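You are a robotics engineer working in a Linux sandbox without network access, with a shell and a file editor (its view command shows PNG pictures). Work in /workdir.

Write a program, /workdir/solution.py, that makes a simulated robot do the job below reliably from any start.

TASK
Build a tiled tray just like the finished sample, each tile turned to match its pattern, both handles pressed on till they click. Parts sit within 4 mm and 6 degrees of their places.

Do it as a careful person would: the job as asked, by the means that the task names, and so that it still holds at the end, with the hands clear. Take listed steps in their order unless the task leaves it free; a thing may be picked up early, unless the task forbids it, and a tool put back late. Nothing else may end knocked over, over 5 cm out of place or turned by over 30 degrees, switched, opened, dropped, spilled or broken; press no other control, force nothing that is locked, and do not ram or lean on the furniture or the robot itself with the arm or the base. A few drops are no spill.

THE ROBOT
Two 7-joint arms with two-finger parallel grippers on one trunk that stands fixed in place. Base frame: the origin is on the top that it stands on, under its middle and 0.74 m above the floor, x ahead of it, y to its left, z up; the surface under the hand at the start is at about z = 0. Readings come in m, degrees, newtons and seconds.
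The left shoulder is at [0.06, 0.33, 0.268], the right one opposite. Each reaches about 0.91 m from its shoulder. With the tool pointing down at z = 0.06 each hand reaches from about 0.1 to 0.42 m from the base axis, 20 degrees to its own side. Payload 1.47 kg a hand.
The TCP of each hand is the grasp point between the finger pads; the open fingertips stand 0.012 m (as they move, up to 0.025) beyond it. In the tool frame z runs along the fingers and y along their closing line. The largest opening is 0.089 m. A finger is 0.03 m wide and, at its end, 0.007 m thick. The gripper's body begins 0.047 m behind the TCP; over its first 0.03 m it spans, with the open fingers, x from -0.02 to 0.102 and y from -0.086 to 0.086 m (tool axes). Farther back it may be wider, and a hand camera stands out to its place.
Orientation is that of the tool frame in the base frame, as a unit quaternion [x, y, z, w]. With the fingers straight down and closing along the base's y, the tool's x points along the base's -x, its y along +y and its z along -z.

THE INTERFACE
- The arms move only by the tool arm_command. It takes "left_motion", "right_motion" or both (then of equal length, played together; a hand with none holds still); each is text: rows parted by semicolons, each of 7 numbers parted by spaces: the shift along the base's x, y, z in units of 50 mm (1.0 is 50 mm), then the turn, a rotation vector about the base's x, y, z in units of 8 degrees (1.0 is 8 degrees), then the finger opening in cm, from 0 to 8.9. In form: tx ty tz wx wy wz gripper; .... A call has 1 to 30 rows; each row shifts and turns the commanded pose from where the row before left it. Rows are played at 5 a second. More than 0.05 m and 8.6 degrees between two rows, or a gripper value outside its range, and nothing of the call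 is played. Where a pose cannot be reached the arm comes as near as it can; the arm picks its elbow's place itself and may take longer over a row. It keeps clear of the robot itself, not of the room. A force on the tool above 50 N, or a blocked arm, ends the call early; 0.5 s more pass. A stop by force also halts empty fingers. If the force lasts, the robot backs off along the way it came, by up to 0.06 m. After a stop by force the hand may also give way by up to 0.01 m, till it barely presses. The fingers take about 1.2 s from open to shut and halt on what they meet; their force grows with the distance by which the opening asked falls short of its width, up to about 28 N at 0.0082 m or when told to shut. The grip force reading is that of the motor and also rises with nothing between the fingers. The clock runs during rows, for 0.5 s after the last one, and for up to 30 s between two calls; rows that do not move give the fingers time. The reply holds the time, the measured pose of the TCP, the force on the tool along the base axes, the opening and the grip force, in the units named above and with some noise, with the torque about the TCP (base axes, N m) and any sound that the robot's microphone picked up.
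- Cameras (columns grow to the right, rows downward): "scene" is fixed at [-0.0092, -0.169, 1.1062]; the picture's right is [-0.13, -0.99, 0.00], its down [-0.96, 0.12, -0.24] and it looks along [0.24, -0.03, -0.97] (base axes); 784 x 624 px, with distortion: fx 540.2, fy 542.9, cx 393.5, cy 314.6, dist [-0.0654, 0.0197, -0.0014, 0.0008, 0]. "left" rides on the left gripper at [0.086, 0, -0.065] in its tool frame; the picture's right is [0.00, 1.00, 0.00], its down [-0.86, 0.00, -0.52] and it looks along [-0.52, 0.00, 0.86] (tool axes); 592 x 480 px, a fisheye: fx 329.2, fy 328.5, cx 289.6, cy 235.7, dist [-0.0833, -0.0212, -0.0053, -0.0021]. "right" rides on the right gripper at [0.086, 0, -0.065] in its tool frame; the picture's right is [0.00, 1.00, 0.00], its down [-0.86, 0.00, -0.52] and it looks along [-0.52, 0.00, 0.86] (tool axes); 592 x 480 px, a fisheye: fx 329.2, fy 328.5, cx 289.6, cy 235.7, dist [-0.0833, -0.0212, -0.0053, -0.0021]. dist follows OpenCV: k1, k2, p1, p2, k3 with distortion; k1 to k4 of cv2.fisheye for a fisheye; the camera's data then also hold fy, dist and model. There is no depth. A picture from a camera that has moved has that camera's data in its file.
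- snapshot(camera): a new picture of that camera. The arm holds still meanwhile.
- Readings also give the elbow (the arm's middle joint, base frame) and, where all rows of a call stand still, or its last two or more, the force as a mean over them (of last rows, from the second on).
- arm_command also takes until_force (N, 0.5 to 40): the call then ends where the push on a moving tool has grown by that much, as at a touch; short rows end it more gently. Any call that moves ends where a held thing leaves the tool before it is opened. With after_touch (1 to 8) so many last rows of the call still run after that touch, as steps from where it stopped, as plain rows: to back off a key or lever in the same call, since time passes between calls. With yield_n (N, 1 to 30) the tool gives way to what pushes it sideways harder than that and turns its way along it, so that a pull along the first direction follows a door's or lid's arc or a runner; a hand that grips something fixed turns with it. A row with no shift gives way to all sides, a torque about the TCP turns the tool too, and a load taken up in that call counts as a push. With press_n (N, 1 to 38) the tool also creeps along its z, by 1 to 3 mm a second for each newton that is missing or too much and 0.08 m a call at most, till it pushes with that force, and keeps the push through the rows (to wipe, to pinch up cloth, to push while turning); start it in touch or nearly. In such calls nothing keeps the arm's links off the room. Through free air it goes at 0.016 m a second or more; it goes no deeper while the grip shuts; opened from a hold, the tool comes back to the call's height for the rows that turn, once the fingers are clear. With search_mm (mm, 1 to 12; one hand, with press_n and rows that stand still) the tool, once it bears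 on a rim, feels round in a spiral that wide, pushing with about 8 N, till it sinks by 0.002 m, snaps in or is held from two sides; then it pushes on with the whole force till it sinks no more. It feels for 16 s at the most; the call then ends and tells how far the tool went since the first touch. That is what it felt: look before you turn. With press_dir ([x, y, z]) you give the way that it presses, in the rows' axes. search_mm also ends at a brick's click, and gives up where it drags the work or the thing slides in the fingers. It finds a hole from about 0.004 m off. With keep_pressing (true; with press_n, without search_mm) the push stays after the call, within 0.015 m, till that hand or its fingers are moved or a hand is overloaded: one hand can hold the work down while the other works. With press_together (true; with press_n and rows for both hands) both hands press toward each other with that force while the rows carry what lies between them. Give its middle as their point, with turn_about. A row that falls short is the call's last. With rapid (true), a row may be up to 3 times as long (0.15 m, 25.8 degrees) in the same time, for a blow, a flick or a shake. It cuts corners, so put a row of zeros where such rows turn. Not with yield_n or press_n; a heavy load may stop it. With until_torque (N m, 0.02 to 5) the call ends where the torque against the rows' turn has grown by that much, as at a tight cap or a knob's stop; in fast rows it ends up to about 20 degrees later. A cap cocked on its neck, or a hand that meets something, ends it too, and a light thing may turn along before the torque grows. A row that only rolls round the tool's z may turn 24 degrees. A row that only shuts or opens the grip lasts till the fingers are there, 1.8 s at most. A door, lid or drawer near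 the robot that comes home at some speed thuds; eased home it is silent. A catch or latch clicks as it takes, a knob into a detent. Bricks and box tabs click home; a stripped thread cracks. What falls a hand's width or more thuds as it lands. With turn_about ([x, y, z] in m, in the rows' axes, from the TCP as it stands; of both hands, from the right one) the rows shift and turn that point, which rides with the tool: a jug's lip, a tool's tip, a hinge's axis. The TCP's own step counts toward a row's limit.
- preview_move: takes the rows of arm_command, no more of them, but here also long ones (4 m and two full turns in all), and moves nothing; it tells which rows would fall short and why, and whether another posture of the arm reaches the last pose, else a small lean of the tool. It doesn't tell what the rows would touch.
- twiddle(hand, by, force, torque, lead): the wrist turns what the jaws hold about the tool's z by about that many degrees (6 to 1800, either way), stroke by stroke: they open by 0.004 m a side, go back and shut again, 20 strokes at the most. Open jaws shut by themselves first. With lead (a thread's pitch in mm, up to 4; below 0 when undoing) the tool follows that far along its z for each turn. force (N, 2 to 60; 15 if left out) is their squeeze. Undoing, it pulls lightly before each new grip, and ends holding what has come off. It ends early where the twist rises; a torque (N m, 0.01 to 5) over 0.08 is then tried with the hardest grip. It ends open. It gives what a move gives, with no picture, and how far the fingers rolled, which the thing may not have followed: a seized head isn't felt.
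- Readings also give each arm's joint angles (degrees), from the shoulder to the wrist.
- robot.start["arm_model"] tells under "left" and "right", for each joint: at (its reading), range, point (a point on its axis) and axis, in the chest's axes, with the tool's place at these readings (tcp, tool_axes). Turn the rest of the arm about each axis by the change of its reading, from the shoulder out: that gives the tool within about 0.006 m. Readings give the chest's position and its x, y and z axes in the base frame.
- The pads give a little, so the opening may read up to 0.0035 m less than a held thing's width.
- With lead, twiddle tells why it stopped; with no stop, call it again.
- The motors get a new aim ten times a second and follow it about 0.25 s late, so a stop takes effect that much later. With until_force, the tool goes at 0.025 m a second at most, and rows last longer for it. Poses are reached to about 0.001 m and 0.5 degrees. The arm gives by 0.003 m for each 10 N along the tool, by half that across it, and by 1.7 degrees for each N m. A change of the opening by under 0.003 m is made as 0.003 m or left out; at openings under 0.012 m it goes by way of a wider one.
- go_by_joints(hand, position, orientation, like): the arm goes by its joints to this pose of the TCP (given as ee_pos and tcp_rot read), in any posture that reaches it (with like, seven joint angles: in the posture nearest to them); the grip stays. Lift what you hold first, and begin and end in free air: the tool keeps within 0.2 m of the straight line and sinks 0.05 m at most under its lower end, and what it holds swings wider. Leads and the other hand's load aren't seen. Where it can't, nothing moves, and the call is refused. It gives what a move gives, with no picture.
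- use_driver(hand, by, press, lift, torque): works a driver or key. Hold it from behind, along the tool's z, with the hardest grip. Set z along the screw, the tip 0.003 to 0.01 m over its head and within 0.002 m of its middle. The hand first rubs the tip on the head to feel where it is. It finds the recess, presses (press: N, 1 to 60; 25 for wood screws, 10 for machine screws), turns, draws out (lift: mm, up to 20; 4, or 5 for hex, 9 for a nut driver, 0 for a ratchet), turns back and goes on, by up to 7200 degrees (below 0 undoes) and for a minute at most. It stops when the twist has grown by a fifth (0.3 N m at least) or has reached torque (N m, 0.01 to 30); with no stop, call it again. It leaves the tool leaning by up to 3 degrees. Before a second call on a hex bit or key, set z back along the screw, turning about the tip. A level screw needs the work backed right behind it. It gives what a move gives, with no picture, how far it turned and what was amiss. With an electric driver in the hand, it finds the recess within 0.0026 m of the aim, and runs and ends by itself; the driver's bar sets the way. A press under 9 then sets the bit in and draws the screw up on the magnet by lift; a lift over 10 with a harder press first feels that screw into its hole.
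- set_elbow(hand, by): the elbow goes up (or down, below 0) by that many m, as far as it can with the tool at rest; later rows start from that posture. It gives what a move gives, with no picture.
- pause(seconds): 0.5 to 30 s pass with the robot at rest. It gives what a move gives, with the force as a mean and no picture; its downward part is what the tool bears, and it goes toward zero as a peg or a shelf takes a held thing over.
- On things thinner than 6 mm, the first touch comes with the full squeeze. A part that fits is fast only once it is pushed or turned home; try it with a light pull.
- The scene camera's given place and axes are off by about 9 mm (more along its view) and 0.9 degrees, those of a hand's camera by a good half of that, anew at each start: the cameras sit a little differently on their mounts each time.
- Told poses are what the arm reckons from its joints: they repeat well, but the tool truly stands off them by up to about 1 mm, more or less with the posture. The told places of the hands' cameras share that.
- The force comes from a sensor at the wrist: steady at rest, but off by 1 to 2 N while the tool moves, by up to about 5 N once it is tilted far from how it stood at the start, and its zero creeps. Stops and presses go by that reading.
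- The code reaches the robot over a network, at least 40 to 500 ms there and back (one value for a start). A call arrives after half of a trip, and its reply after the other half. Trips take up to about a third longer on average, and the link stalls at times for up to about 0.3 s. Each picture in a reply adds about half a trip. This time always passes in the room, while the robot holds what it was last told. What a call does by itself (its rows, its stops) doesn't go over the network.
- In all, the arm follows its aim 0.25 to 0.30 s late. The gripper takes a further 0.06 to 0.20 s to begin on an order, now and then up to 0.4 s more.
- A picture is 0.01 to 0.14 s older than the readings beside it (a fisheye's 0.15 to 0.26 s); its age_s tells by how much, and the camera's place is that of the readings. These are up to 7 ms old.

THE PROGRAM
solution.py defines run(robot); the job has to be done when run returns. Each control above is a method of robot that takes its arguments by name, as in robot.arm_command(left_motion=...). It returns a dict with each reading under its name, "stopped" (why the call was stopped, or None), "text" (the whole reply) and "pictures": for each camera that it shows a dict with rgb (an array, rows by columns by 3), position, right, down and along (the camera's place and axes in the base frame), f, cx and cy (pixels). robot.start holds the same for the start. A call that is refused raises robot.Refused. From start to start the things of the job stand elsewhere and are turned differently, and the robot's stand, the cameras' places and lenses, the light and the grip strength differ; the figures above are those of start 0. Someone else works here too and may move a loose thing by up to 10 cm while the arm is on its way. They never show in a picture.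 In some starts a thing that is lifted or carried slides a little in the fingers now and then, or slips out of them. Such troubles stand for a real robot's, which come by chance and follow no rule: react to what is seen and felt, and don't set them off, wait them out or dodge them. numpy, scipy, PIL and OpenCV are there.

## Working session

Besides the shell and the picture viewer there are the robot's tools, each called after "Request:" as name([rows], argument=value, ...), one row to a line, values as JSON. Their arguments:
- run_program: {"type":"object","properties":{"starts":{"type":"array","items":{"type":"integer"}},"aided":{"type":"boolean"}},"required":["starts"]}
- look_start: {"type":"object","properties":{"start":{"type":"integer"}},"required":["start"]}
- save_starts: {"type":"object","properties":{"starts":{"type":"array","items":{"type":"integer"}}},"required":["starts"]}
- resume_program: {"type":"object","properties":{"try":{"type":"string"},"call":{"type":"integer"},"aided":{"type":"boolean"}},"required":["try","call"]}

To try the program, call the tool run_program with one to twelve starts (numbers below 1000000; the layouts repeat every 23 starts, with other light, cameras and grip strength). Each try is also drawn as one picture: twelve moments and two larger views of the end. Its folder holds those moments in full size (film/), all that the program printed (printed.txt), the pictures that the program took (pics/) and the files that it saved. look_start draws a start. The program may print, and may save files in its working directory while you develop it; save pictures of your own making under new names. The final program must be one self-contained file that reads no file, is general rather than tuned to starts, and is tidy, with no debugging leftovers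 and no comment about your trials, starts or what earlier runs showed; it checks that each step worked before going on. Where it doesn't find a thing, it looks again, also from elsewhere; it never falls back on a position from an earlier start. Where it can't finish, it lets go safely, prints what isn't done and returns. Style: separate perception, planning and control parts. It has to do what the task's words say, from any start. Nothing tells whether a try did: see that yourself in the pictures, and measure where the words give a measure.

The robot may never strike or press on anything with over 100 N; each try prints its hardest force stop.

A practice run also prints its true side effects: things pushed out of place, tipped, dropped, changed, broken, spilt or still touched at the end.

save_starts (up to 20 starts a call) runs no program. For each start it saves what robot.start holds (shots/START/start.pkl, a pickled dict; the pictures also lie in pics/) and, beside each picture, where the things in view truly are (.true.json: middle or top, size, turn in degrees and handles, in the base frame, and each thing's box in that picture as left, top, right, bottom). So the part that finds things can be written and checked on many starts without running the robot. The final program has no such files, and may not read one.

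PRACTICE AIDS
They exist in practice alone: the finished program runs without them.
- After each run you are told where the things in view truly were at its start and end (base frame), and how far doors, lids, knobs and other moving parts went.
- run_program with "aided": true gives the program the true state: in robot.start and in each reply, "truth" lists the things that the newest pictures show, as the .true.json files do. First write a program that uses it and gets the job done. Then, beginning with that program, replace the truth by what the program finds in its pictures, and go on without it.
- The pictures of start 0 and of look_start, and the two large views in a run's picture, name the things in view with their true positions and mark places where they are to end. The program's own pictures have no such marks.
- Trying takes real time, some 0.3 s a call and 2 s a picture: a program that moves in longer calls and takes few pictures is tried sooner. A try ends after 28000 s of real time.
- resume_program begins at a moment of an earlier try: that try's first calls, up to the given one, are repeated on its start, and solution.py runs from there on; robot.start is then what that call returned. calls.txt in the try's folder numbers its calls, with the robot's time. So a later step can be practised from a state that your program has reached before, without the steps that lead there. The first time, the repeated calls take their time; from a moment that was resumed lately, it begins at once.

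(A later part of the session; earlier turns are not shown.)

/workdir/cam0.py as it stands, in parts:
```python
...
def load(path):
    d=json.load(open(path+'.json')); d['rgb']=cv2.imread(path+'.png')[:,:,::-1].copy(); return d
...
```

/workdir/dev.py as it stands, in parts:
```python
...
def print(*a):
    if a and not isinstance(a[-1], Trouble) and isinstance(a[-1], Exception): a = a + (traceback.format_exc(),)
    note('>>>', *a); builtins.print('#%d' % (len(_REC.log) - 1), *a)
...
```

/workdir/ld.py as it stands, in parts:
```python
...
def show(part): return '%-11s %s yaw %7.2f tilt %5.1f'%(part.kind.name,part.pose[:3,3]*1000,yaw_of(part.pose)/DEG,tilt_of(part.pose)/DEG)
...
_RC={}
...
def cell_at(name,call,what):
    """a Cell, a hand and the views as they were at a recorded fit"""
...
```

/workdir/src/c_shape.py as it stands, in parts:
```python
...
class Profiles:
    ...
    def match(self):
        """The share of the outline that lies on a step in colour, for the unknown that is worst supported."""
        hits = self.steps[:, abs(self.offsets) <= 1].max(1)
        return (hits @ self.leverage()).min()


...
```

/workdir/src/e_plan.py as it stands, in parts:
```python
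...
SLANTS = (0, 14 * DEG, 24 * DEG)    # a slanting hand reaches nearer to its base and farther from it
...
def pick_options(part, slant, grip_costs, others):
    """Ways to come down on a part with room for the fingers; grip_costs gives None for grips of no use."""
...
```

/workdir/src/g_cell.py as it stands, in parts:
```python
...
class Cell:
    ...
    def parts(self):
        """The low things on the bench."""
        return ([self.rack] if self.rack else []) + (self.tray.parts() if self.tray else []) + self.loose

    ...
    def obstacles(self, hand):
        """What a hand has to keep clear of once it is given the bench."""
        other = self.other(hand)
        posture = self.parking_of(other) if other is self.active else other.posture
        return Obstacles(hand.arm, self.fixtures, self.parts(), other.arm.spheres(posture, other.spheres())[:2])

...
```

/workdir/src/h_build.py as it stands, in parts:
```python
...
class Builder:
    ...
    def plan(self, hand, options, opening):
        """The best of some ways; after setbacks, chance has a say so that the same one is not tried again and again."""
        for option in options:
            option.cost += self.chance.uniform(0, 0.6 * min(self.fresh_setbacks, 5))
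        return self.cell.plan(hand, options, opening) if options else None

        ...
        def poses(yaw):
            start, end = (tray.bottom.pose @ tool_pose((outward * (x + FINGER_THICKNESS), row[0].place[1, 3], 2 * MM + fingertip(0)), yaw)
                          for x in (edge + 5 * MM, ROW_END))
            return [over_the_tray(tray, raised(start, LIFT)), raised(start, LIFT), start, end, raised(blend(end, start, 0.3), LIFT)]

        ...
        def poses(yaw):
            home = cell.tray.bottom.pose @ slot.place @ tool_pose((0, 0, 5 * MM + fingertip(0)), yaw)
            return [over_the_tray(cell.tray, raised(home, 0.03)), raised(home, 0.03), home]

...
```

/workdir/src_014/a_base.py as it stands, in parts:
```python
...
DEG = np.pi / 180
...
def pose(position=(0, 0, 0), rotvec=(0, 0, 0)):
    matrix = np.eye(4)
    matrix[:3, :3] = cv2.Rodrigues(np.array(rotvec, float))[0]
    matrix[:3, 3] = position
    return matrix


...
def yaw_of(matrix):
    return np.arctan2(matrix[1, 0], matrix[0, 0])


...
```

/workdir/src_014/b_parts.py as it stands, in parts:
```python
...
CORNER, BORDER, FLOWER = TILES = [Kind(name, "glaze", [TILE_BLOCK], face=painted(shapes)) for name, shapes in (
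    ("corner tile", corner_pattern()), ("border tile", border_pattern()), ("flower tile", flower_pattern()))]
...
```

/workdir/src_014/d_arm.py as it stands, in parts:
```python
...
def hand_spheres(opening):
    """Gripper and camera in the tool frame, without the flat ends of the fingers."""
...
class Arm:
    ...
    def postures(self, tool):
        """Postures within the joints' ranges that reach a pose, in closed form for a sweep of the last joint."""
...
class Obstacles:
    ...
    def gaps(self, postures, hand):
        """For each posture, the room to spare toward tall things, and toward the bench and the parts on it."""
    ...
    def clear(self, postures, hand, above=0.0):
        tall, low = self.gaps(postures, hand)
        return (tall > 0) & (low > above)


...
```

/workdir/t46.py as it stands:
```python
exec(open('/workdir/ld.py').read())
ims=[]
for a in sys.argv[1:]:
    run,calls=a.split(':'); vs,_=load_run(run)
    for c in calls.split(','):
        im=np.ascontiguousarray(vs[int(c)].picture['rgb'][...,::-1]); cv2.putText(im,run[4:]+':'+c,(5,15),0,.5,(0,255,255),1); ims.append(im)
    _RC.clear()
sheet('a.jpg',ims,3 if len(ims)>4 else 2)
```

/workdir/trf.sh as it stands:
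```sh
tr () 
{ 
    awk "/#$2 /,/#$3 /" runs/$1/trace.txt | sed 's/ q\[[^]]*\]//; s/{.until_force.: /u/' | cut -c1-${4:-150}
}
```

```bash
cd /workdir; . trf.sh; tr 016_start17 877 1095 | grep -v "go_ .* w88\|snap\|^          [a-z]* [a-z]* \[\|^          rack\|fit_outlines\|feel <" | cut -c1-140 | head -120
```

```text
   #877 t1818 arm r p[ 356.8 -104.    53.5] F[1.1, 0.0, -1.8] w16.0/27 u2.5} stopped in row 3 (right hand): TOUCH 
>>> Setback: the short rail does not go down on its pins
RECOVER 
   #878 t1820 arm r p[ 357.8 -103.9   90.7] F[1.4, 0.3, -1.4] w16.0/26   
SET_DOWN 
   #879 t1822 go_ r p[ 375.  -239.1  106.7] F[1.5, 0.3, -1.1] w16.0/27 offlike 0  
   #880 t1824 go_ r p[ 344.2 -566.4   91.5] F[1.5, 0.3, -1.6] w16.0/27 offlike 0  
   #881 t1827 arm r p[ 343.5 -567.9   61.5] F[1.1, 0.3, -1.3] w16.0/26   
   #882 t1830 arm r p[ 343.5 -567.9   40.9] F[1.0, 0.0, -1.1] w16.0/27 u5} stopped in row 9 (right hand): TOUCH 
   #883 t1831 arm r p[ 343.5 -567.9   40.9] F[1.2, 0.0, -1.0] w24.0/0   
   #884 t1832 arm r p[ 343.5 -567.8   92.2] F[1.2, 0.1, -1.0] w24.0/0   
   #885 t1834 arm r p[ 343.7 -567.9   92.3] F[1.3, 0.0, -0.8] w88.7/0   
       take_stock <g missing []
          loose short rail [ 343.86 -568.47    9.74] y95.24 t0.0
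          loose short rail [ 148.56 -631.58   10.04] y176.21 t0.0
          loose corner tile [ 413.39 -305.72   23.78] y-87.42 t1.0
          loose corner tile [ 410.03 -134.53   22.72] y2.99 t2.1
          loose border tile [ 419.05 -244.57    9.51] y1.86 t0.1
SHIFT_ASIDE 
PICK right corner tile [ 413.39 -305.72   23.78] y-87.42 t1.0 cost 1.4 tilt 1 roll 0 along 0 open 62
   #902 t1874 arm r p[ 242.3 -434.3  254.8] F[1.4, 0.0, -1.1] w62.1/0   
   #903 t1878 go_ r p[ 413.5 -305.6   94.5] F[1.3, -0.1, -0.8] w62.1/0 offlike 3  
       fit_loose <pick m0.98 corner tile [ 418.48 -307.02   18.16] y-87.56 t0.1 moved [ 5.09 -1.3  -5.61]
   #905 t1880 arm r p[ 417.9 -306.6   56.1] F[1.3, 0.3, -1.1] w62.1/0   
   #906 t1882 arm r p[ 418.2 -306.9   36.8] F[1.4, -0.2, -0.8] w62.1/0 u3} stopped in row 6 (right hand): TOUCH 
   #907 t1884 arm r p[ 418.6 -306.8   36.8] F[1.2, -0.2, -0.8] w62.1/0 u3} stopped in row 2 (right hand): TOUCH 
>>> Setback: the fingers met something on their way down
RECOVER 
   #908 t1885 arm r p[ 418.6 -306.7   36.8] F[1.7, 0.0, -1.1] w66.0/0   
   #909 t1887 arm r p[ 418.2 -306.6   89.5] F[1.4, 0.0, -0.8] w66.0/0   
   #910 t1888 arm r p[ 418.5 -306.7   90.5] F[1.5, 0.0, -0.8] w88.7/0   
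       take_stock <g missing []
          loose short rail [ 148.75 -631.19   10.25] y176.17 t0.0
          loose short rail [ 343.51 -568.44   10.35] y95.29 t0.0
          loose corner tile [ 413.09 -305.73   24.01] y-87.56 t1.0
          loose corner tile [ 410.38 -134.6    22.46] y3.05 t2.6
          loose border tile [ 418.76 -244.1     9.55] y2.14 t0.1
SHIFT_ASIDE 
PICK right corner tile [ 413.09 -305.73   24.01] y-87.56 t1.0 cost 1.3 tilt 1 roll 0 along 0 open 62
   #927 t1926 arm r p[ 242.1 -435.1  254.1] F[0.9, 0.0, -1.4] w62.1/0   
   #928 t1930 go_ r p[ 412.8 -305.7   94.8] F[1.4, 0.1, -1.3] w62.1/0 offlike 2  
       fit_loose <pick m0.98 corner tile [ 418.34 -306.8    18.36] y-87.58 t0.1 moved [ 5.25 -1.07 -5.65]
   #930 t1932 arm r p[ 418.5 -306.3   55.8] F[1.3, -0.2, -1.0] w62.1/0   
   #931 t1934 arm r p[ 418.  -306.9   33.8] F[1.0, 0.0, -1.6] w62.1/0 u3}  
   #932 t1936 arm r p[ 418.3 -306.9   34.2] F[1.0, 0.2, -0.6] w50.0/26   
   #933 t1938 arm r p[ 418.  -306.5   89.3] F[0.8, 0.3, -1.4] w50.0/25   
       fit_part <measure_held m0.87 moved [-0.67 -0.09  1.32] [ 0.34 -1.16  0.05]
       fit_part <measure_held m0.87 moved [-0.07 -0.14  0.69] [ 0.07 -0.6  -0.03]
SET_DOWN 
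   #935 t1942 go_ r p[ 438.2 -439.5  123.3] F[1.2, -2.3, -0.8] w39.9/0 offlike 16 stopped (right hand): the held thing left the tool; the co
>>> Setback: a corner tile is not in the right hand
RECOVER 
   #936 t1943 arm r p[ 439.  -437.8  123.7] F[1.1, -0.2, -1.7] w44.0/0   
   #937 t1945 arm r p[ 438.5 -437.3  138.2] F[1.4, -0.2, -1.3] w44.0/0   
   #938 t1946 arm r p[ 438.7 -437.4  138.3] F[1.2, -0.1, -1.3] w88.7/0   
       take_stock <g missing []
          loose short rail [ 148.21 -631.45   10.93] y176.34 t0.0
          loose short rail [ 343.29 -568.55    9.74] y95.25 t0.0
          loose corner tile [ 411.4  -134.38   24.41] y2.68 t1.1
          loose corner tile [ 305.8  -139.31   22.78] y91.86 t0.8
          loose corner tile [ 440.7  -431.36    9.41] y-29.06 t0.1
SHIFT_ASIDE 
PICK right corner tile [ 411.4  -134.38   24.41] y2.68 t1.1 cost 3.5 tilt 1 roll 0 along 0 open 62
   #955 t1992 arm r p[ 199.5 -477.8  254. ] F[0.5, 0.0, -1.8] w62.1/0   
   #956 t1994 go_ r p[ 410.7 -134.5   96.8] F[1.0, -0.1, -1.6] w62.1/0 offlike 4  
       fit_loose <pick m0.98 corner tile [ 410.59 -137.85   18.54] y2.22 t0.1 moved [-0.8  -3.47 -5.87]
   #958 t1997 arm r p[ 410.1 -138.5   57.6] F[0.8, -0.2, -1.8] w62.1/0   
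   #959 t1999 arm r p[ 410.3 -138.3   37.5] F[0.6, -0.6, -0.5] w62.1/0 u3} stopped in row 6 (right hand): TOUCH 
   #960 t2001 arm r p[ 411.4 -136.5   40.4] F[-0.7, 0.0, 6.6] w40.5/0   
>>> Setback: a corner tile is not in the right hand
RECOVER 
   #961 t2004 arm r p[ 411.3 -136.    40.9] F[0.9, -0.4, -1.8] w44.9/0   
   #962 t2005 arm r p[ 410.5 -138.4   86.5] F[0.8, -0.3, -1.7] w44.9/0   
   #963 t2007 arm r p[ 410.3 -138.5   86.3] F[0.6, -0.3, -1.7] w88.7/0   
       take_stock <g missing []
          loose short rail [ 147.99 -631.6    11.25] y176.35 t0.0
          loose short rail [ 343.08 -568.98    9.97] y95.28 t0.0
          loose corner tile [ 314.96 -312.74   21.89] y-178.67 t2.6
          loose corner tile [ 438.71 -427.79   13.94] y-29.20 t1.0
SHIFT_ASIDE 
PICK right corner tile [ 314.96 -312.74   21.89] y-178.67 t2.6 cost 3.3 tilt 3 roll 0 along 0 open 62
   #980 t2050 arm r p[ 200.  -477.7  254.8] F[1.0, 0.0, -1.8] w62.1/0   
   #981 t2052 go_ r p[ 315.2 -312.3   92.2] F[0.6, -0.1, -2.2] w62.1/0 offlike 1  
       fit_loose <pick m0.98 corner tile [ 315.42 -312.43   18.17] y-177.72 t0.1 moved [ 0.46  0.3  -3.72]
   #983 t2054 arm r p[ 314.9 -312.6   56.4] F[0.8, -0.3, -1.5] w62.1/0   
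   #984 t2057 arm r p[ 315.4 -313.    33.8] F[0.9, -0.1, -1.6] w62.1/0 u3}  
   #985 t2058 arm r p[ 315.6 -313.    34.1] F[1.0, -0.3, -1.4] w50.0/25   
   #986 t2060 arm r p[ 315.4 -313.    89.8] F[0.9, -0.2, -1.7] w50.0/25   
       fit_part <measure_held m0.90 moved [-0.2  -0.05  0.83] [-0.28 -0.96 -0.17]
       fit_part <measure_held m0.90 moved [0.16 0.   0.45] [-0.06 -0.6  -0.06]
SET_DOWN 
   #988 t2064 go_ r p[  -4.8 -694.5   80. ] F[0.9, -0.3, -2.3] w50.0/26 offlike 5  
   #989 t2065 arm r p[  -4.5 -694.7   49.5] F[0.5, 0.1, -2.3] w50.0/25   
   #990 t2068 arm r p[  -4.7 -695.1   26.1] F[0.8, -0.1, -1.4] w50.0/25 u5} stopped in row 9 (right hand): TOUCH 
   #991 t2070 arm r p[  -4.5 -694.4   26.3] F[0.8, -0.1, -1.9] w58.0/0   
   #992 t2072 arm r p[  -4.6 -694.2   79.9] F[0.7, -0.2, -1.7] w58.0/0   
FILL corner tile [-75.75  51.2 ] cpu 319
PICK right corner tile [  -4.42 -695.1    10.02] y-9.81 t0.1 cost 2.6 tilt 0 roll 0 along 0 open 62
   #993 t2074 arm r p[  -4.5 -694.5   79.7] F[0.9, -0.2, -1.8] w62.1/0   
   #994 t2078 go_ r p[  -4.4 -695.2   80.3] F[0.8, 0.2, -1.8] w62.1/0 offlike 6  
       fit_loose <pick m0.98 corner tile [  -5.23 -694.18   10.01] y-9.83 t0.1 moved [-0.81  0.92 -0.01]
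   #996 t2081 arm r p[  -5.2 -694.5   47.8] F[0.9, 0.3, -1.9] w62.1/0   
   #997 t2083 arm r p[  -5.4 -694.3   25.2] F[1.2, -0.4, -1.8] w62.1/0 u3}  
   #998 t2084 arm r p[  -5.4 -694.4   25.5] F[1.1, -0.2, -1.2] w50.0/25   
   #999 t2086 arm r p[  -5.4 -694.2   80.8] F[1.6, 0.1, -1.3] w50.0/25   
MOUNT 
   #1000 t2090 go_ r p[ 314.9 -294.7   87.3] F[0.8, -0.2, -2.0] w50.0/25 offlike 1  
       fit_part <measure_held m0.89 moved [ 0.03 -0.14  0.43] [-0.03 -0.84 -0.12]
       fit_part <measure_held m0.89 moved [ 0.24 -0.16  0.22] [ 0.   -0.62 -0.08]
   #1002 t2092 arm r p[ 315.3 -312.1   56.4] F[0.8, 0.2, -1.8] w50.0/25   
   #1003 t2095 arm r p[ 315.7 -312.    33.8] F[1.1, 0.2, -1.3] w50.0/25 u3} stopped in row 9 (right hand): TOUCH 
   #1004 t2097 arm r p[ 315.7 -312.    33.8] F[1.0, -0.2, -1.5] w55.9/0   
   #1005 t2098 arm r p[ 315.3 -312.1   88.4] F[0.9, -0.1, -1.7] w55.9/0   
   #1006 t2100 arm r p[ 315.3 -294.5   88.3] F[0.9, 0.0, -1.7] w55.9/0   
       fit_part <part_in m0.96 moved [ 0.72 -0.06 -1.56] [ 0.62 -0.16  0.2 ]
FILL corner tile [-75.75 -51.2 ] cpu 320
PICK right corner tile [ 438.71 -427.79   13.94] y-29.20 t1.0 cost 4.2 tilt 1 roll 0 along 0 open 57
   #1008 t2102 arm r p[ 315.  -294.6   88.2] F[0.9, -0.2, -1.7] w55.9/0   
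   #1009 t2105 go_ r p[ 439.  -427.7   85.4] F[0.8, -0.1, -1.9] w55.9/0 offlike 6  
       fit_loose <pick m0.98 corner tile [ 439.72 -430.94   10.51] y-28.95 t0.1 moved [ 1.   -3.15 -3.44]
```

```bash
cd /workdir; . trf.sh; tr 016_start42 325 400 | grep -v "go_ .* w88\|snap\|^          rack\|feel <<" | cut -c1-140 | head -90; python t46.py 016_start42:395,399
```

```text
       fit_part <measure_held m0.90 moved [ 1.66  0.13 -1.78] [ 0.18 -0.37  0.01]
       fit_part <measure_held m0.90 moved [ 0.89  0.08 -1.06] [ 0.03 -0.5  -0.01]
       fit_outlines <fit_tray m0.92 moved [-1.65 -0.01  0.76] -0.51
   #326 t595 arm l p[ 299.5 -145.8   58.3] F[-0.1, -0.4, 0.2] w50.0/25   
   #327 t598 arm l p[ 299.7 -146.4   34.9] F[-0.7, -0.6, 2.0] w50.0/25 u3}  
       feel <lay_tile [-0.21 -0.33  0.7 ] [-0.15 -0.26 -0.03]
   #328 t599 arm l p[ 299.8 -146.3   33.9] F[-0.2, -0.5, 0.9] w56.0/0   
   #329 t601 arm l p[ 299.8 -146.1   89.2] F[-0.3, -0.6, 0.7] w56.0/0   
   #330 t602 arm l p[ 329.  -132.5   89.1] F[-0.2, -0.6, 0.9] w56.0/0   
       fit_outlines <fit_tray m0.96 moved [0.21 0.23 1.  ] 0.29
       fit_part <part_in m0.98 moved [-0.39 -0.7  -0.25] [0.26 0.43 0.45]
FILL flower tile [-25.25   0.  ] cpu 130
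PICK left flower tile [370.19 248.45  16.82] y3.41 t0.0 cost 0.8 tilt 0 roll 0 along 0 open 62
   #332 t604 arm l p[ 328.8 -132.6   89.2] F[-0.1, -0.6, 0.8] w61.9/0   
   #333 t606 go_ l p[369.4 248.7  87.8] F[-0.5, -0.2, -0.2] w61.9/0 offlike 1  
       fit_loose <pick m0.89 flower tile [370.04 245.95  21.1 ] y3.79 t1.7 moved [-0.15 -2.5   4.28]
   #335 t607 arm l p[370.6 245.9  58.9] F[0.1, -0.4, -0.3] w61.9/0   
   #336 t609 arm l p[370.4 246.4  36.8] F[-0.3, -0.4, 0.0] w61.9/0 u3}  
   #337 t611 arm l p[373.8 246.   40.4] F[-0.5, -0.8, 1.7] w39.9/0  stopped in row 1 (left hand): the held thing left the tool; the commande
>>> Setback: a flower tile is not in the left hand
RECOVER 
   #338 t612 arm l p[373.7 246.   40.4] F[-0.2, -0.1, -0.1] w44.1/0   
   #339 t614 arm l p[373.2 246.   89.9] F[-0.1, -0.3, 0.1] w44.1/0   
   #340 t618 go_ l p[162.2 611.6 300.6] F[-0.4, -0.3, 0.1] w44.1/0 offlike 1  
   #341 t620 arm r p[ 290.  -522.4  300. ] F[0.0, 0.1, 0.2] w88.9/0   
       fit_outlines <fit_tray m0.92 moved [ 1.43  0.47 -0.3 ] 0.20
       take_stock <g missing []
          tray bottom [325.65 -52.24   7.7 ] y78.48 t0.1
          long rail [242.84 -35.48  17.57] y78.49 t0.1
          long rail [408.32 -68.89  17.8 ] y78.38 t0.1
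          corner tile [ 254.73 -136.43   17.1 ] y168.53 t0.1
          border tile [270.48 -74.91  16.79] y168.35 t0.0
          border tile [283.57 -12.61  16.84] y168.14 t0.0
          corner tile [293.16  51.56  17.28] y78.39 t0.0
          corner tile [ 356.17 -156.69   17.5 ] y-101.37 t0.1
          border tile [369.19 -94.7   16.72] y-11.11 t0.0
          border tile [382.03 -32.48  16.87] y-11.46 t0.1
          corner tile [395.18  31.7   17.27] y-11.24 t0.1
          border tile [ 305.5  -147.81   17.06] y-101.88 t0.1
          loose short rail [ 230.16 -281.69    9.77] y0.14 t0.0
          loose short rail [ 292.76 -344.22   10.1 ] y177.92 t0.0
          loose handle [ 381.91 -435.34    6.22] y169.29 t95.0
          loose handle [ 283.24 -521.95    5.8 ] y166.10 t95.0
          loose flower tile [367.11 247.07  16.92] y4.12 t0.0
          loose flower tile [286.21 157.31  16.92] y2.33 t0.0
          loose border tile [205.75 338.15  16.79] y-8.87 t0.0
FILL flower tile [-25.25   0.  ] cpu 144
PICK left flower tile [367.11 247.07  16.92] y4.12 t0.0 cost 1.2 tilt 0 roll 0 along 0 open 62
   #360 t660 arm l p[162.6 611.4 300.2] F[-0.1, -0.2, -0.1] w61.9/0   
   #361 t664 go_ l p[367.  246.9  87.3] F[-0.3, -0.1, -0.4] w61.9/0 offlike 2  
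       fit_loose <pick m0.89 flower tile [367.36 246.78  17.69] y4.26 t0.0 moved [ 0.25 -0.29  0.78]
   #363 t666 arm l p[367.7 246.8  55.7] F[-0.3, -0.3, 0.0] w61.9/0   
   #364 t668 arm l p[367.4 246.5  33.4] F[-0.3, -0.4, -0.1] w61.9/0 u3}  
   #365 t669 arm l p[367.3 246.5  33.5] F[-0.5, -0.4, 0.5] w50.0/25   
   #366 t671 arm l p[366.6 246.5  88.6] F[-0.2, -0.3, -0.6] w50.0/25   
MOUNT 
   #367 t674 go_ l p[313.7 -83.   87.7] F[-0.1, -0.3, -0.5] w50.0/25 offlike 3  
       fit_part <measure_held m0.64 moved [-0.26 -0.01  0.13] [ 0.46 -0.02  0.24]
       fit_part <measure_held m0.64 moved [-0.15 -0.02  0.01] [0.06 0.06 0.07]
       fit_outlines <fit_tray m0.99 moved [ 0.15 -0.84  0.29] -0.01
   #369 t676 arm l p[320.  -84.7  57.5] F[-0.2, -0.4, -0.3] w50.0/25   
   #370 t678 arm l p[319.8 -84.7  33.6] F[-0.9, -0.5, 1.0] w50.0/25 u3}  
       feel <lay_tile [-0.06 -0.17  0.3 ] [-0.05  0.16 -0.14]
   #371 t679 arm l p[319.8 -84.6  33.5] F[-0.4, -0.3, 0.1] w56.0/0   
   #372 t681 arm l p[319.7 -84.5  88.7] F[-0.3, -0.3, 0.0] w56.0/0   
   #373 t682 arm l p[313.4 -82.4  87.3] F[-0.3, -0.3, 0.1] w56.0/0   
       fit_outlines <fit_tray m0.99 moved [-0.26  0.    0.94] 0.01
       fit_part <part_in m0.95 moved [ 0.69 -0.14 -0.23] [0.55 0.52 0.5 ]
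FILL flower tile [25.25  0.  ] cpu 145
PICK left flower tile [286.21 157.31  16.92] y2.33 t0.0 cost 0.8 tilt 0 roll 0 along 0 open 62
   #375 t683 arm l p[313.8 -82.3  87.1] F[-0.4, -0.4, 0.1] w61.9/0   
   #376 t686 go_ l p[286.1 157.7  87.8] F[-0.3, -0.2, 0.0] w61.9/0 offlike 4  
       fit_loose <pick m0.96 flower tile [286.21 157.67  17.76] y2.14 t0.0 moved [0.   0.36 0.84]
   #378 t688 arm l p[286.  157.8  56. ] F[-0.3, -0.2, 0.0] w61.9/0   
   #379 t690 arm l p[286.3 157.6  33.7] F[-0.3, -0.3, 0.0] w61.9/0 u3}  
   #380 t691 arm l p[286.4 157.6  33.8] F[-0.3, -0.4, 0.1] w50.0/25   
   #381 t693 arm l p[286.5 157.6  89. ] F[-0.1, -0.3, -0.3] w50.0/25   
MOUNT 
   #382 t695 go_ l p[326.2 -21.1  89.2] F[-0.3, -0.1, -0.5] w50.0/25 offlike 1  
       fit_part <measure_held m0.77 moved [ 0.47 -0.04 -0.47] [-0.06 -0.34  0.15]
       fit_part <measure_held m0.75 moved [ 0.85 -0.14 -0.82] [-0.02  0.    0.07]
       fit_outlines <fit_tray m0.98 moved [0.03 0.22 0.33] -0.14
   #384 t697 arm l p[331.7 -21.8  57.2] F[-0.4, -0.2, -0.3] w50.0/25   
   #385 t699 arm l p[331.5 -22.2  42.8] F[-0.4, 0.1, 0.8] w50.0/25 u3} stopped in row 8 (left hand): TOUCH 
       feel <lay_tile [ 0.38 -0.74 10.06] [-0.    0.09  0.11]
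   #386 t700 arm l p[331.2 -21.7  75.8] F[-0.4, -0.2, -0.3] w50.0/24   
   #387 t701 arm l p[326.2 -20.5  88.8] F[-0.6, -0.2, -0.5] w50.0/25   
       fit_part <measure_held m0.77 moved [ 0.29 -0.02 -0.25] [-0.24  0.08  0.07]
       fit_part <measure_held m0.77 moved [-0.19  0.07  0.16] [-0.02 -0.16  0.09]
       fit_outlines <fit_tray m0.99 moved [ 0.49 -0.09  0.48] 0.11Traceback (most recent call last):
  File "/workdir/t46.py", line 6, in <module>
    im=np.ascontiguousarray(vs[int(c)].picture['rgb'][...,::-1]); cv2.putText(im,run[4:]+':'+c,(5,15),0,.5,(0,255,255),1); ims.append(im)
                            ~~^^^^^^^^
KeyError: 395
```

```bash
cd /workdir; awk "/#305 /,/#345 /" runs/016_start32/trace.txt | grep -v "go_ r .* w88\|^          rack\|feel <<\|^          [a-z]* [a-z]* \[" | sed 's/{.until_force.: /u/'| cut -c1-170 | grep -v "^   #3[123][0-9] snap" | head -40;  awk "/#370 /,/#440 /" runs/016_start32/trace.txt | grep -v "go_ r .* w88\|^          rack\|feel <<\|^          [a-z]* [a-z]* \[\|snap" | sed 's/{.until_force.: /u/'| cut -c1-190 | head -50
```

```text
   #305 snap 67
       fit_outlines <fit_tray m0.94 moved [0.5  0.31 0.  ] 0.02
       fit_part <part_in m0.98 moved [-0.84  0.08 -0.29] [-0.1   0.32  0.16]
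FILL border tile [75.75  0.  ] cpu 56
PICK left border tile [198.2  336.36  16.77] y-4.27 t0.0 cost 11.3 tilt 24 roll 0 along 0 open 62
   #306 t517 arm l p[325.6   3.4  87.4] q[ 16   5  35 138  -5  38  36] F[0.2, -0.1, 0.2] w62.0/0   
   #307 t519 go_ l p[378.9 204.4 233.4] q[ 15 -25   8 140   0  65   7] F[0.0, 0.2, 0.3] w62.0/0 offlike 1  
   #308 t522 go_ l p[199.  345.4  90.4] q[ 14 -99 -76 176 -53  96 -80] F[0.1, 0.0, 0.4] w62.0/0 offlike 4  
   #309 snap 68
       fit_loose <pick m0.97 border tile [198.22 337.45  17.37] y-4.17 t0.1 moved [0.02 1.09 0.6 ]
   #310 t523 arm l p[198.5 346.9  57.7] q[ 11 -95 -87 178 -63  93 -84] F[0.5, 0.2, 0.2] w62.0/0   
   #311 t524 arm l p[198.8 346.8  51.8] q[ 10 -94 -89 178 -65  92 -84] F[0.4, 0.2, 0.2] w62.0/0 u3}  
   #312 t525 arm l p[198.8 346.8  51.8] q[ 10 -94 -89 178 -65  92 -84] F[0.2, 0.4, -0.1] w62.0/0 u3}  
   #313 t526 arm l p[198.8 346.9  51.8] q[ 10 -94 -89 178 -65  92 -84] F[0.4, 0.0, 0.0] w39.9/0   
>>> Setback: a border tile is not in the left hand
RECOVER 
   #314 t528 arm l p[198.8 346.9  51.8] q[ 10 -94 -89 178 -65  92 -84] F[0.1, 0.3, 0.0] w43.9/0   
   #315 t529 arm l p[198.7 346.8  90.1] q[ 14 -99 -76 176 -53  97 -80] F[0.2, 0.6, -0.1] w43.9/0   
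   #316 t534 go_ l p[162.6 612.3 299.6] q[-69 -35   0 136   0  79  91] F[0.6, -0.2, 0.4] w43.9/0 offlike 1  
   #317 t535 arm r p[ 289.7 -523.1  299.4] q[-40 -35   0 137   0  79   0] F[-0.3, 0.1, 0.5] w88.8/0   
       fit_outlines <fit_tray m0.95 moved [-1.65 -0.1   0.3 ] 0.03
       take_stock <g missing []
          loose short rail [ 509.42 -325.08   10.24] y9.39 t0.0
          loose short rail [ 409.22 -522.23   10.67] y6.09 t0.0
          loose border tile [198.32 336.76  16.75] y-4.35 t0.0
          loose corner tile [300.75  81.8   21.93] y70.76 t1.1
SHIFT_ASIDE 
PICK left corner tile [300.75  81.8   21.93] y70.76 t1.1 cost 1.6 tilt 1 roll 0 along 0 open 62
   #336 t576 arm l p[163.  611.9 300.1] q[-69 -35   0 136   0  79  91] F[0.4, 0.3, 0.3] w62.0/0   
   #337 t581 go_ l p[301.5  81.5  92.7] q[  34   -9   11  152    4   39 -157] F[0.1, 0.5, 0.3] w62.0/0 offlike 4  
       fit_loose <pick m0.98 corner tile [301.8   80.19  17.52] y71.29 t0.0 moved [ 1.05 -1.61 -4.41]
   #339 t583 arm l p[301.7  79.8  55.3] q[  34   -3   12  154    2   30 -154] F[0.7, 0.5, 0.5] w62.0/0   
   #340 t585 arm l p[301.7  79.9  33.3] q[  34    2   12  154    0   25 -153] F[0.6, 0.6, 0.2] w62.0/0 u3}  
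   #341 t586 arm l p[301.8  79.9  33.4] q[  34    1   12  154   -1   25 -152] F[0.4, 0.6, 1.2] w50.2/25   
   #342 t588 arm l p[302.   80.3  88.2] q[  34   -9   12  152    3   36 -155] F[0.2, 0.2, 0.1] w50.2/25   
   #343 snap 78
       fit_part <measure_held m0.91 moved [-0.49  0.04  1.04] [-0.43 -0.11 -0.19]
       fit_part <measure_held m0.91 moved [-0.3   0.06  0.88] [-0.14  0.06 -0.06]
SET_DOWN 
   #344 t590 go_ l p[326.8 139.  108.7] q[  28  -16    9  155    0   41 -116] F[0.0, 0.1, 0.0] w50.2/25 offlike 0  
       fit_loose <pick m0.97 border tile [198.13 337.16  17.45] y-4.23 t0.1 moved [-0.19  0.4   0.7 ]
   #371 t632 arm l p[198.7 346.5  57.5] q[ 11 -95 -87 178 -63  93 -84] F[0.3, 0.2, 0.2] w62.0/0   
   #372 t633 arm l p[198.9 346.7  52.4] q[ 10 -95 -89 178 -65  92 -84] F[0.3, 0.3, 0.1] w62.0/0 u3}  
   #373 t634 arm l p[198.9 346.8  52.4] q[ 10 -95 -89 178 -65  92 -84] F[0.3, 0.4, 0.1] w62.0/0 u3}  
   #374 t635 arm l p[198.9 346.8  52.4] q[ 10 -95 -89 178 -65  92 -84] F[0.2, 0.3, 0.3] w39.9/0   
>>> Setback: a border tile is not in the left hand
RECOVER 
   #375 t636 arm l p[198.9 346.8  52.3] q[ 10 -95 -89 178 -65  92 -84] F[0.4, 0.2, 0.3] w43.9/0   
   #376 t638 arm l p[198.9 346.6  89.9] q[ 14 -99 -76 176 -53  97 -80] F[0.5, 0.7, -0.1] w43.9/0   
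   #377 t642 go_ l p[162.9 612.3 299.9] q[-69 -35  -1 137   0  79  91] F[0.2, 0.3, 0.4] w43.9/0 offlike 1  
       fit_outlines <fit_tray m0.96 moved [-0.52 -0.02  0.17] -0.09
       take_stock <g missing []
          loose short rail [ 409.41 -522.33   10.69] y6.17 t0.0
          loose short rail [ 509.49 -325.     10.3 ] y9.45 t0.0
          loose border tile [198.23 336.36  16.77] y-4.20 t0.0
FILL border tile [75.75  0.  ] cpu 87
PICK left border tile [198.23 336.36  16.77] y-4.20 t0.0 cost 12.1 tilt 24 roll 0 along 0 open 62
   #396 t683 arm l p[162.7 612.2 299.8] q[-69 -36  -1 137  -1  79  91] F[0.4, 0.6, 0.3] w62.0/0   
   #397 go_by_joints REFUSED it found no way there; nothing moved [  15. -103.  -78.  176.  -55.  100.  -78.]
   #398 t685 go_ l p[203.5 640.7 226.3] q[-48 -25 -20 140   0  65  49] F[0.8, 0.3, 0.1] w62.0/0 offlike 0  
   #399 go_by_joints REFUSED it found no way there; nothing moved [  15. -103.  -78.  176.  -55.  100.  -78.]
   #400 t687 go_ l p[238.  615.3 190.6] q[-16 -25 -49 140   0  65 -15] F[0.8, 0.5, -0.2] w62.0/0 offlike 0  
   #401 go_by_joints REFUSED it found no way there; nothing moved [  15. -103.  -78.  176.  -55.  100.  -78.]
   #402 t689 go_ l p[258.4 586.2 150.8] q[  7 -24 -70 140   1  65 -63] F[0.6, 0.4, 0.1] w62.0/0 offlike 1  
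   #403 go_by_joints REFUSED it found no way there; nothing moved [  15. -103.  -78.  176.  -55.  100.  -78.]
   #404 go_by_joints REFUSED it found no way there; nothing moved [  35. -101.  -47.  163.  -27.  104.  -66.]
   #405 t691 go_ l p[217.5 657.5 308.7] q[  8 -25 -72 110   0  95 -67] F[0.2, 0.5, 0.3] w62.0/0 offlike 1  
   #406 go_by_joints REFUSED it found no way there; nothing moved [  15. -103.  -78.  176.  -55.  100.  -78.]
   #407 go_by_joints REFUSED it found no way there; nothing moved [  35. -101.  -47.  163.  -27.  104.  -66.]
   #408 t692 go_ l p[217.5 657.8 429.6] q[ 16 -20 -76  87   5 113 -64] F[0.6, 0.2, 0.3] w62.0/0 offlike 0  
   #409 go_by_joints REFUSED it found no way there; nothing moved [  15. -103.  -78.  176.  -55.  100.  -78.]
>>> Setback: no clear way for the left arm
RECOVER 
   #410 t697 go_ l p[162.5 611.9 299.9] q[-69 -35  -1 137   0  79  90] F[0.5, 0.2, 0.2] w62.0/0 offlike 1  
       fit_outlines <fit_tray m0.96 moved [-0.03 -0.02  0.43] 0.05
       take_stock <g missing []
          loose short rail [ 509.36 -325.04   10.24] y9.46 t0.0
          loose short rail [ 409.2  -522.35   10.65] y6.16 t0.0
          loose border tile [198.02 337.18  16.83] y-4.32 t0.0
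FILL border tile [75.75  0.  ] cpu 102
PICK left border tile [198.02 337.18  16.83] y-4.32 t0.0 cost 11.9 tilt 24 roll 0 along 0 open 62
   #429 t740 go_ l p[196.4 578.6 100.9] q[-48 -25 -20 163   0  42  48] F[0.2, 0.1, 0.2] w62.0/0 offlike 0  
   #430 t743 go_ l p[198.8 346.5  90.5] q[  14 -100  -76  176  -53   97  -80] F[0.5, 0.6, 0.3] w62.0/0 offlike 4  
       fit_loose <pick m0.97 border tile [198.15 337.3   17.37] y-4.27 t0.1 moved [0.13 0.12 0.54]
   #432 t745 arm l p[198.9 346.9  57.9] q[ 11 -96 -87 178 -63  94 -84] F[0.4, 0.5, -0.1] w62.0/0   
   #433 t746 arm l p[198.6 346.7  52.5] q[ 10 -95 -89 178 -65  93 -84] F[0.4, 0.3, 0.1] w62.0/0 u3}  
   #434 t747 arm l p[198.7 346.7  52.5] q[ 10 -95 -89 178 -65  93 -84] F[0.4, 0.2, 0.2] w62.0/0 u3}  
   #435 t748 arm l p[198.7 346.7  52.5] q[ 10 -95 -89 178 -65  93 -84] F[0.3, 0.2, 0.4] w39.9/0   
>>> Setback: a border tile is not in the left hand
RECOVER 
```

```bash
cd /workdir; cat > t57.py <<'E'
exec(open('/workdir/ld.py').read())
fits=pickle.load(open('runs/016_start32/fits.pkl','rb'))[0]
call=[c for n,c,f in fits if n=='fit_tray' and 300<c<306][-1]
c,h,v=cell_at('016_start32',call,'fit_tray'); _RC.clear()
c.active=c.left
print([show(p) for p in c.loose], c.rack.pose[:3,3])
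t=[p for p in c.loose if p.kind is BORDER][0]
print(c.right.arm.low/DEG,c.right.arm.high/DEG)
ob=c.obstacles(c.right)
for slant in SLANTS:
  for o in pick_options(t,slant,lambda g:0,c.parts()):
    ps=c.right.arm.postures(o.poses[0]); p1=c.right.arm.postures(o.poses[1])
    s='%d yaw %.0f n %d %d'%(slant/DEG,yaw_of(o.poses[0])/DEG,len(ps),len(p1))
    if len(ps):
        tall,low=ob.gaps(ps,hand_spheres(.062)); i=tall.argmax(); s+=' best tall %.3f low %.3f %s'%(tall[i],low[i],(ps[i]/DEG).round())
        r=c.plan(c.right,[o],.062); s+=' plan %s'%(r and r.cost)
    print(s)
E
python t57.py
```

```text
['short rail  [ 408.85 -521.85   10.8 ] yaw    6.02 tilt   0.0', 'short rail  [ 509.27 -324.77   10.61] yaw    9.40 tilt   0.0', 'handle      [ 442.9  -445.38    6.92] yaw   11.73 tilt  95.0', 'handle      [ 196.69 -418.81   40.63] yaw   24.58 tilt   0.0', 'border tile [198.2  336.36  16.77] yaw   -4.27 tilt   0.0'] [0.   0.24 0.  ]
[-168. -109. -168.   45. -168.   10. -168.] [168. 111. 168. 177. 168. 171. 168.]
0 yaw 176 n 23 20 best tall -0.062 low 0.070 [  47.   95.  111.   59. -105.  105.  -72.] plan None
0 yaw -94 n 18 15 best tall -0.062 low 0.070 [  46.   78.   81.   59.  -75.   89. -162.] plan None
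0 yaw -4 n 23 20 best tall -0.062 low 0.070 [-134.  -78.  -99.   59.  -75.   89.  108.] plan None
0 yaw 86 n 23 20 best tall -0.062 low 0.070 [ 46.  78.  81.  59. -75.  89.  18.] plan None
14 yaw 176 n 23 23 best tall -0.016 low 0.068 [ 43.  86.  94.  53. -76.  93. -78.] plan None
14 yaw 176 n 26 21 best tall -0.097 low 0.068 [ 105.   57.  -38.   66.   19.   64. -102.] plan None
14 yaw -94 n 0 0
14 yaw -94 n 21 19 best tall -0.058 low 0.071 [-131.  -46. -142.   88.  -35.   44. -168.] plan None
14 yaw -4 n 26 21 best tall -0.097 low 0.068 [-75. -57. 142.  66.  19.  64.  78.] plan None
14 yaw -4 n 23 23 best tall -0.005 low 0.068 [ 43.  86.  94.  53. -76.  93. 102.] plan None
14 yaw 86 n 26 24 best tall -0.058 low 0.071 [ 56.  43.  27.  88. -24.  41.   6.] plan None
14 yaw 86 n 0 0
24 yaw 176 n 19 23 best tall -0.000 low 0.066 [-130.  -68. -133.   50.  -20.   77.  -96.] plan None
24 yaw 176 n 22 19 best tall -0.084 low 0.066 [ 123.   84.  -86.   64.   61.   79. -114.] plan None
24 yaw -94 n 0 0
24 yaw -94 n 23 30 best tall -0.042 low 0.071 [-142.  -47. -133.   98.  -53.   31. -156.] plan None
24 yaw -4 n 22 19 best tall -0.084 low 0.066 [-57. -84.  94.  64.  61.  79.  66.] plan None
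24 yaw -4 n 19 23 best tall 0.027 low 0.066 [ 44.  87.  93.  47. -66.  92.  96.] plan 5.567402753676848
24 yaw 86 n 28 35 best tall -0.042 low 0.071 [ 68.  35.  10. 102.  -5.  20.  -6.] plan None
24 yaw 86 n 0 0
```

```bash
cd /workdir; cat > t58.py <<'E'
exec(open('/workdir/ld.py').read())
for run in sys.argv[1:]:
    L=open(f'runs/{run}/trace.txt').read().split('\n'); log=pickle.load(open(f'runs/{run}/log.pkl','rb')); out=''; on=False
    fits=pickle.load(open(f'runs/{run}/fits.pkl','rb'))[0]; ft={c:f for n,c,f in fits if n=='fit_tray'}
    for i,l in enumerate(L):
        if l.startswith('FILL'): on='tile' in l; xy=[float(x) for x in l.split('[')[1].split(']')[0].split()]
        m=re.match(r'\s+#(\d+)',l)
        if m: c=int(m.group(1))
        if on and 'feel <lay' in l: cl=c; left=float(l.split('[')[1].split(']')[0].split()[2])
        if on and '<part_in' in l and abs(xy[1])>1 and c in ft:
            side=log[c][1]['camera']; r=log[c-1][2]; T=pose(r[side+'_ee_pos'],Rotation.from_quat(r[side+'_tcp_rot']).as_rotvec()); B=ft[c]['tray'][0][1]
            d=T[:3,:3]@np.array([float(x) for x in l.split('[')[1].split(']')[0].split()]); o=B[:3,1]*np.sign(xy[1])
            tm=np.array([float(x) for x in L[i-1].split('[')[1].split(']')[0].split()])
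            F=np.array(log[cl+1][2][side+'_contact_force'])-np.array(log[cl-1][2][side+'_contact_force'])
            out+=' %s%d[%+.1f tray%+.1f Fz%.1f Fo%.1f cam%+d]'%(side[0],c,d@o,tm@o,F[2],F@o,round(T[:3,0]@o))
    print(run[4:],out)
E
python t58.py 016_start{18,7,14,32,42}
```

```text
start18  r139[-0.4 tray+0.2 Fz0.4 Fo0.3 cam-1] r156[-0.1 tray+1.2 Fz2.6 Fo-2.5 cam-1] r173[-0.1 tray-0.0 Fz1.9 Fo-2.5 cam-1] r189[+0.2 tray-0.1 Fz-0.2 Fo-0.2 cam-1] r206[+0.2 tray+0.1 Fz1.5 Fo-2.3 cam+1] r222[+0.2 tray-0.1 Fz2.8 Fo-0.9 cam+1] r238[+0.3 tray-0.5 Fz0.4 Fo-0.7 cam+1] r254[-0.3 tray-0.1 Fz1.1 Fo-2.5 cam-1]
start7  l138[+0.1 tray+0.1 Fz-0.1 Fo-1.5 cam-1] l154[+0.0 tray+0.2 Fz1.7 Fo-2.7 cam-1] l170[+0.2 tray+0.2 Fz1.6 Fo-3.1 cam-1] l186[+0.3 tray-0.1 Fz-0.3 Fo0.0 cam-1] l202[+0.0 tray-0.2 Fz0.6 Fo-0.2 cam+1] l218[-0.7 tray-0.2 Fz6.6 Fo-2.3 cam+1] l234[+0.7 tray-1.4 Fz1.2 Fo-2.3 cam+1] l250[+0.2 tray+0.4 Fz0.0 Fo-0.4 cam-1]
start14  r148[-0.7 tray+0.6 Fz0.7 Fo-0.1 cam-1] r164[+0.2 tray+0.2 Fz0.4 Fo-1.5 cam-1] r180[+0.6 tray+0.8 Fz0.5 Fo-2.1 cam-1] r196[+0.2 tray-0.5 Fz0.5 Fo-1.5 cam+1] r212[+0.4 tray+0.3 Fz0.9 Fo0.2 cam+1] r228[+0.6 tray-0.4 Fz1.1 Fo-0.8 cam+1] r244[+0.2 tray+0.5 Fz0.9 Fo-2.0 cam-1] r262[+0.4 tray-0.3 Fz-0.2 Fo-0.2 cam-1]
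start32  l141[+0.1 tray+0.1 Fz2.4 Fo-1.7 cam-1] l157[+0.3 tray+0.5 Fz3.6 Fo-2.2 cam-1] l178[+0.4 tray+0.6 Fz3.4 Fo-3.3 cam-1] l194[-0.4 tray-0.0 Fz0.2 Fo0.1 cam-1] l210[+0.0 tray+0.5 Fz1.6 Fo-2.1 cam+1] l226[+0.0 tray+0.5 Fz4.7 Fo-3.9 cam-1] l242[+0.2 tray-0.0 Fz2.8 Fo-1.8 cam+1] l258[+0.1 tray-0.0 Fz0.8 Fo-0.5 cam-1] l366[-0.1 tray+0.4 Fz0.2 Fo-2.6 cam+1]
start42  l198[+0.1 tray+0.8 Fz0.5 Fo-0.9 cam+1] l214[-2.9 tray+0.3 Fz3.8 Fo-2.0 cam+1] l235[-3.3 tray+0.0 Fz3.6 Fo-2.0 cam+1] l251[-0.7 tray-0.1 Fz0.4 Fo-1.8 cam-1] l268[-1.1 tray+0.2 Fz3.1 Fo-1.8 cam-1] l284[+0.1 tray-0.1 Fz0.9 Fo-1.6 cam+1] l300[+0.3 tray+0.1 Fz1.4 Fo-1.9 cam+1] l316[-1.1 tray-0.1 Fz2.0 Fo-2.3 cam-1]
```

```bash
cd /workdir; . trf.sh; tr 016_start42 201 235 | grep -v "snap\|feel <<" | cut -c1-130; tr 016_start23 69 79 | grep -v snap | cut -c1-130
```

```text
       fit_loose <pick m0.96 border tile [455.42 160.45  17.75] y-87.11 t0.1 moved [ 0.35 -1.2   0.48]
   #202 t411 arm l p[455.3 160.7  54.8] F[-0.1, -0.2, 0.1] w61.9/0   
   #203 t412 arm l p[455.4 160.4  33.4] F[-0.3, -0.4, 0.2] w61.9/0 u3}  
   #204 t414 arm l p[455.1 160.5  33.6] F[0.2, 0.0, 0.7] w50.0/25   
   #205 t415 arm l p[454.8 160.5  88.5] F[0.2, -0.1, -0.3] w50.0/25   
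MOUNT 
   #206 t418 go_ l p[322.1 -85.6  88.9] F[-0.2, -0.2, -0.4] w50.0/25 offlike 2  
       fit_part <measure_held m0.90 moved [ 2.    0.   -2.47] [-0.09  0.71 -0.14]
       fit_part <measure_held m0.91 moved [ 0.57  0.01 -1.12] [-0.01 -0.02 -0.06]
       fit_part <measure_held m0.91 moved [ 0.03 -0.02 -0.03] [-0.06  0.04 -0.08]
       fit_outlines <fit_tray m0.95 moved [0.33 0.08 0.64] -0.00
   #208 t420 arm l p[271.6 -75.3  54.6] F[-0.1, -0.2, -0.4] w50.0/25   
   #209 t422 arm l p[272.6 -75.2  33.6] F[-0.1, 0.0, 0.5] w50.0/25 u3} stopped in row 9 (left hand): TOUCH 
       feel <lay_tile [ 0.42 -0.1   2.49] [ 0.08  0.18 -0.01]
   #210 t424 arm l p[269.9 -74.6  33.5] F[1.9, -0.4, 3.4] w50.0/25   
   #211 t426 arm l p[269.5 -74.5  33.4] F[0.0, -0.2, 0.1] w56.0/0   
   #212 t427 arm l p[268.4 -74.2  86.4] F[0.0, -0.2, 0.1] w56.0/0   
   #213 t428 arm l p[323.5 -84.9  88.7] F[0.0, -0.3, 0.0] w56.0/0   
       fit_outlines <fit_tray m0.96 moved [-0.2   0.45  0.82] -0.09
       fit_part <part_in m0.96 moved [-2.93 -0.07 -0.73] [0.45 0.85 0.24]
FILL border tile [25.25 51.2 ] cpu 123
PICK left border tile [463.88 244.52  17.29] y-85.50 t0.0 cost 1.0 tilt 0 roll 0 along 0 open 62
   #215 t430 arm l p[323.2 -84.8  88.9] F[0.1, -0.1, 0.1] w61.9/0   
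   #216 t432 go_ l p[463.9 244.7  88.3] F[0.0, -0.2, 0.2] w61.9/0 offlike 4  
       fit_loose <pick m0.94 border tile [464.01 243.72  17.65] y-85.67 t0.1 moved [ 0.13 -0.8   0.35]
   #218 t434 arm l p[464.1 243.4  55.5] F[0.1, -0.2, 0.3] w61.9/0   
   #219 t436 arm l p[464.  243.4  32.9] F[-0.2, -0.3, 0.5] w61.9/0 u3}  
   #220 t437 arm l p[464.2 243.4  33.2] F[-0.3, -0.1, 1.1] w50.0/25   
   #221 t439 arm l p[464.2 244.   88.3] F[0.1, -0.1, -0.3] w50.0/25   
MOUNT 
   #222 t441 go_ l p[335.2 -22.5  87.6] F[0.2, -0.1, -0.2] w50.0/25 offlike 3  
       fit_part <measure_held m0.92 moved [ 2.59 -0.   -2.54] [-0.32  0.37 -0.14]
       fit_part <measure_held m0.92 moved [ 1.25  0.01 -1.27] [-0.1  -0.26  0.  ]
       fit_part <measure_held m0.92 moved [ 0.14 -0.   -0.14] [-0.09  0.1  -0.11]
       fit_outlines <fit_tray m0.96 moved [-0.15 -0.2   0.4 ] 0.03
   #224 t443 arm l p[284.9 -11.9  54.1] F[0.0, -0.3, -0.2] w50.0/25   
   #225 t446 arm l p[284.8 -12.3  33.1] F[-0.4, 0.3, 0.8] w50.0/25 u3} stopped in row 9 (left hand): TOUCH 
       feel <lay_tile [-0.32 -0.17  2.78] [ 0.03  0.26 -0.15]
   #226 t447 arm l p[284.9 -12.1  73.9] F[0.0, -0.1, -0.4] w50.0/25   
   #227 t448 arm l p[336.2 -22.6  88. ] F[0.1, -0.2, -0.2] w50.0/25   
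       fit_part <measure_held m0.92 moved [-0.07 -0.01  0.04] [-0.07 -0.01 -0.05]
       fit_part <measure_held m0.92 moved [-0.09 -0.01  0.07] [-0.01  0.04 -0.01]
       fit_outlines <fit_tray m0.96 moved [ 0.31 -0.37  0.63] -0.01
   #229 t450 arm l p[285.4 -12.4  54.4] F[0.0, -0.1, -0.1] w50.0/25   
   #230 t453 arm l p[286.1 -12.3  32.9] F[-0.1, -0.1, 0.8] w50.0/25 u3} stopped in row 9 (left hand): TOUCH 
       feel <lay_tile [0.76 0.15 2.29] [ 0.06  0.3  -0.02]
   #231 t454 arm l p[283.4 -12.4  33. ] F[2.0, -0.3, 3.5] w50.0/24   
   #232 t456 arm l p[282.9 -12.3  32.9] F[-0.2, -0.1, 0.4] w56.0/0   
   #233 t457 arm l p[281.5 -11.   85.5] F[-0.3, 0.1, 0.0] w56.0/0   
   #234 t459 arm l p[337.1 -21.5  88.2] F[0.0, 0.0, 0.2] w56.0/0   
   #69 t128 arm r p[ 211.4 -258.7   86.8] F[-0.3, 0.4, 0.1] w16.0/25   
MOUNT 
   #70 t131 go_ r p[ 485.6 -339.7   94.6] F[-0.4, 0.4, -0.1] w16.0/26 offlike 4  
       fit_part <measure_held m1.00 moved [ 0.27  0.06 -0.51] [-0.1   0.16 -0.1 ]
       fit_part <measure_held m1.00 moved [-0.25  0.13 -0.16] [-0.02 -0.08 -0.11]
   #72 t133 arm r p[ 420.  -426.4   94.4] F[-0.4, 0.2, -0.2] w16.0/26   
       fit_outlines <fit_tray m1.00 moved [-0.24 -0.92  0.22] -0.11
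   #74 t135 arm r p[ 445.9 -342.4   86.9] F[-0.4, 0.1, -0.4] w16.0/26   
   #75 t136 arm r p[ 445.5 -340.2   81.1] F[-0.8, 0.2, -0.1] w16.0/26   
   #76 t139 arm r p[ 445.8 -339.6   75.7] F[-0.7, 0.2, 1.3] w16.0/26 u2} stopped in row 10 (right hand): TOUCH 
       heights <touch_pins [ 4.25 21.26]
   #77 t140 arm r p[ 445.2 -340.3   84.4] F[-0.5, 0.3, -0.1] w16.0/26   
   #78 t141 arm r p[ 445.5 -341.8   80.9] F[-0.5, 0.6, 1.6] w16.0/26   
   #79 t146 arm r p[ 446.  -344.5   77.9] F[-0.4, 0.9, 2.2] w16.0/25 u2}  
```

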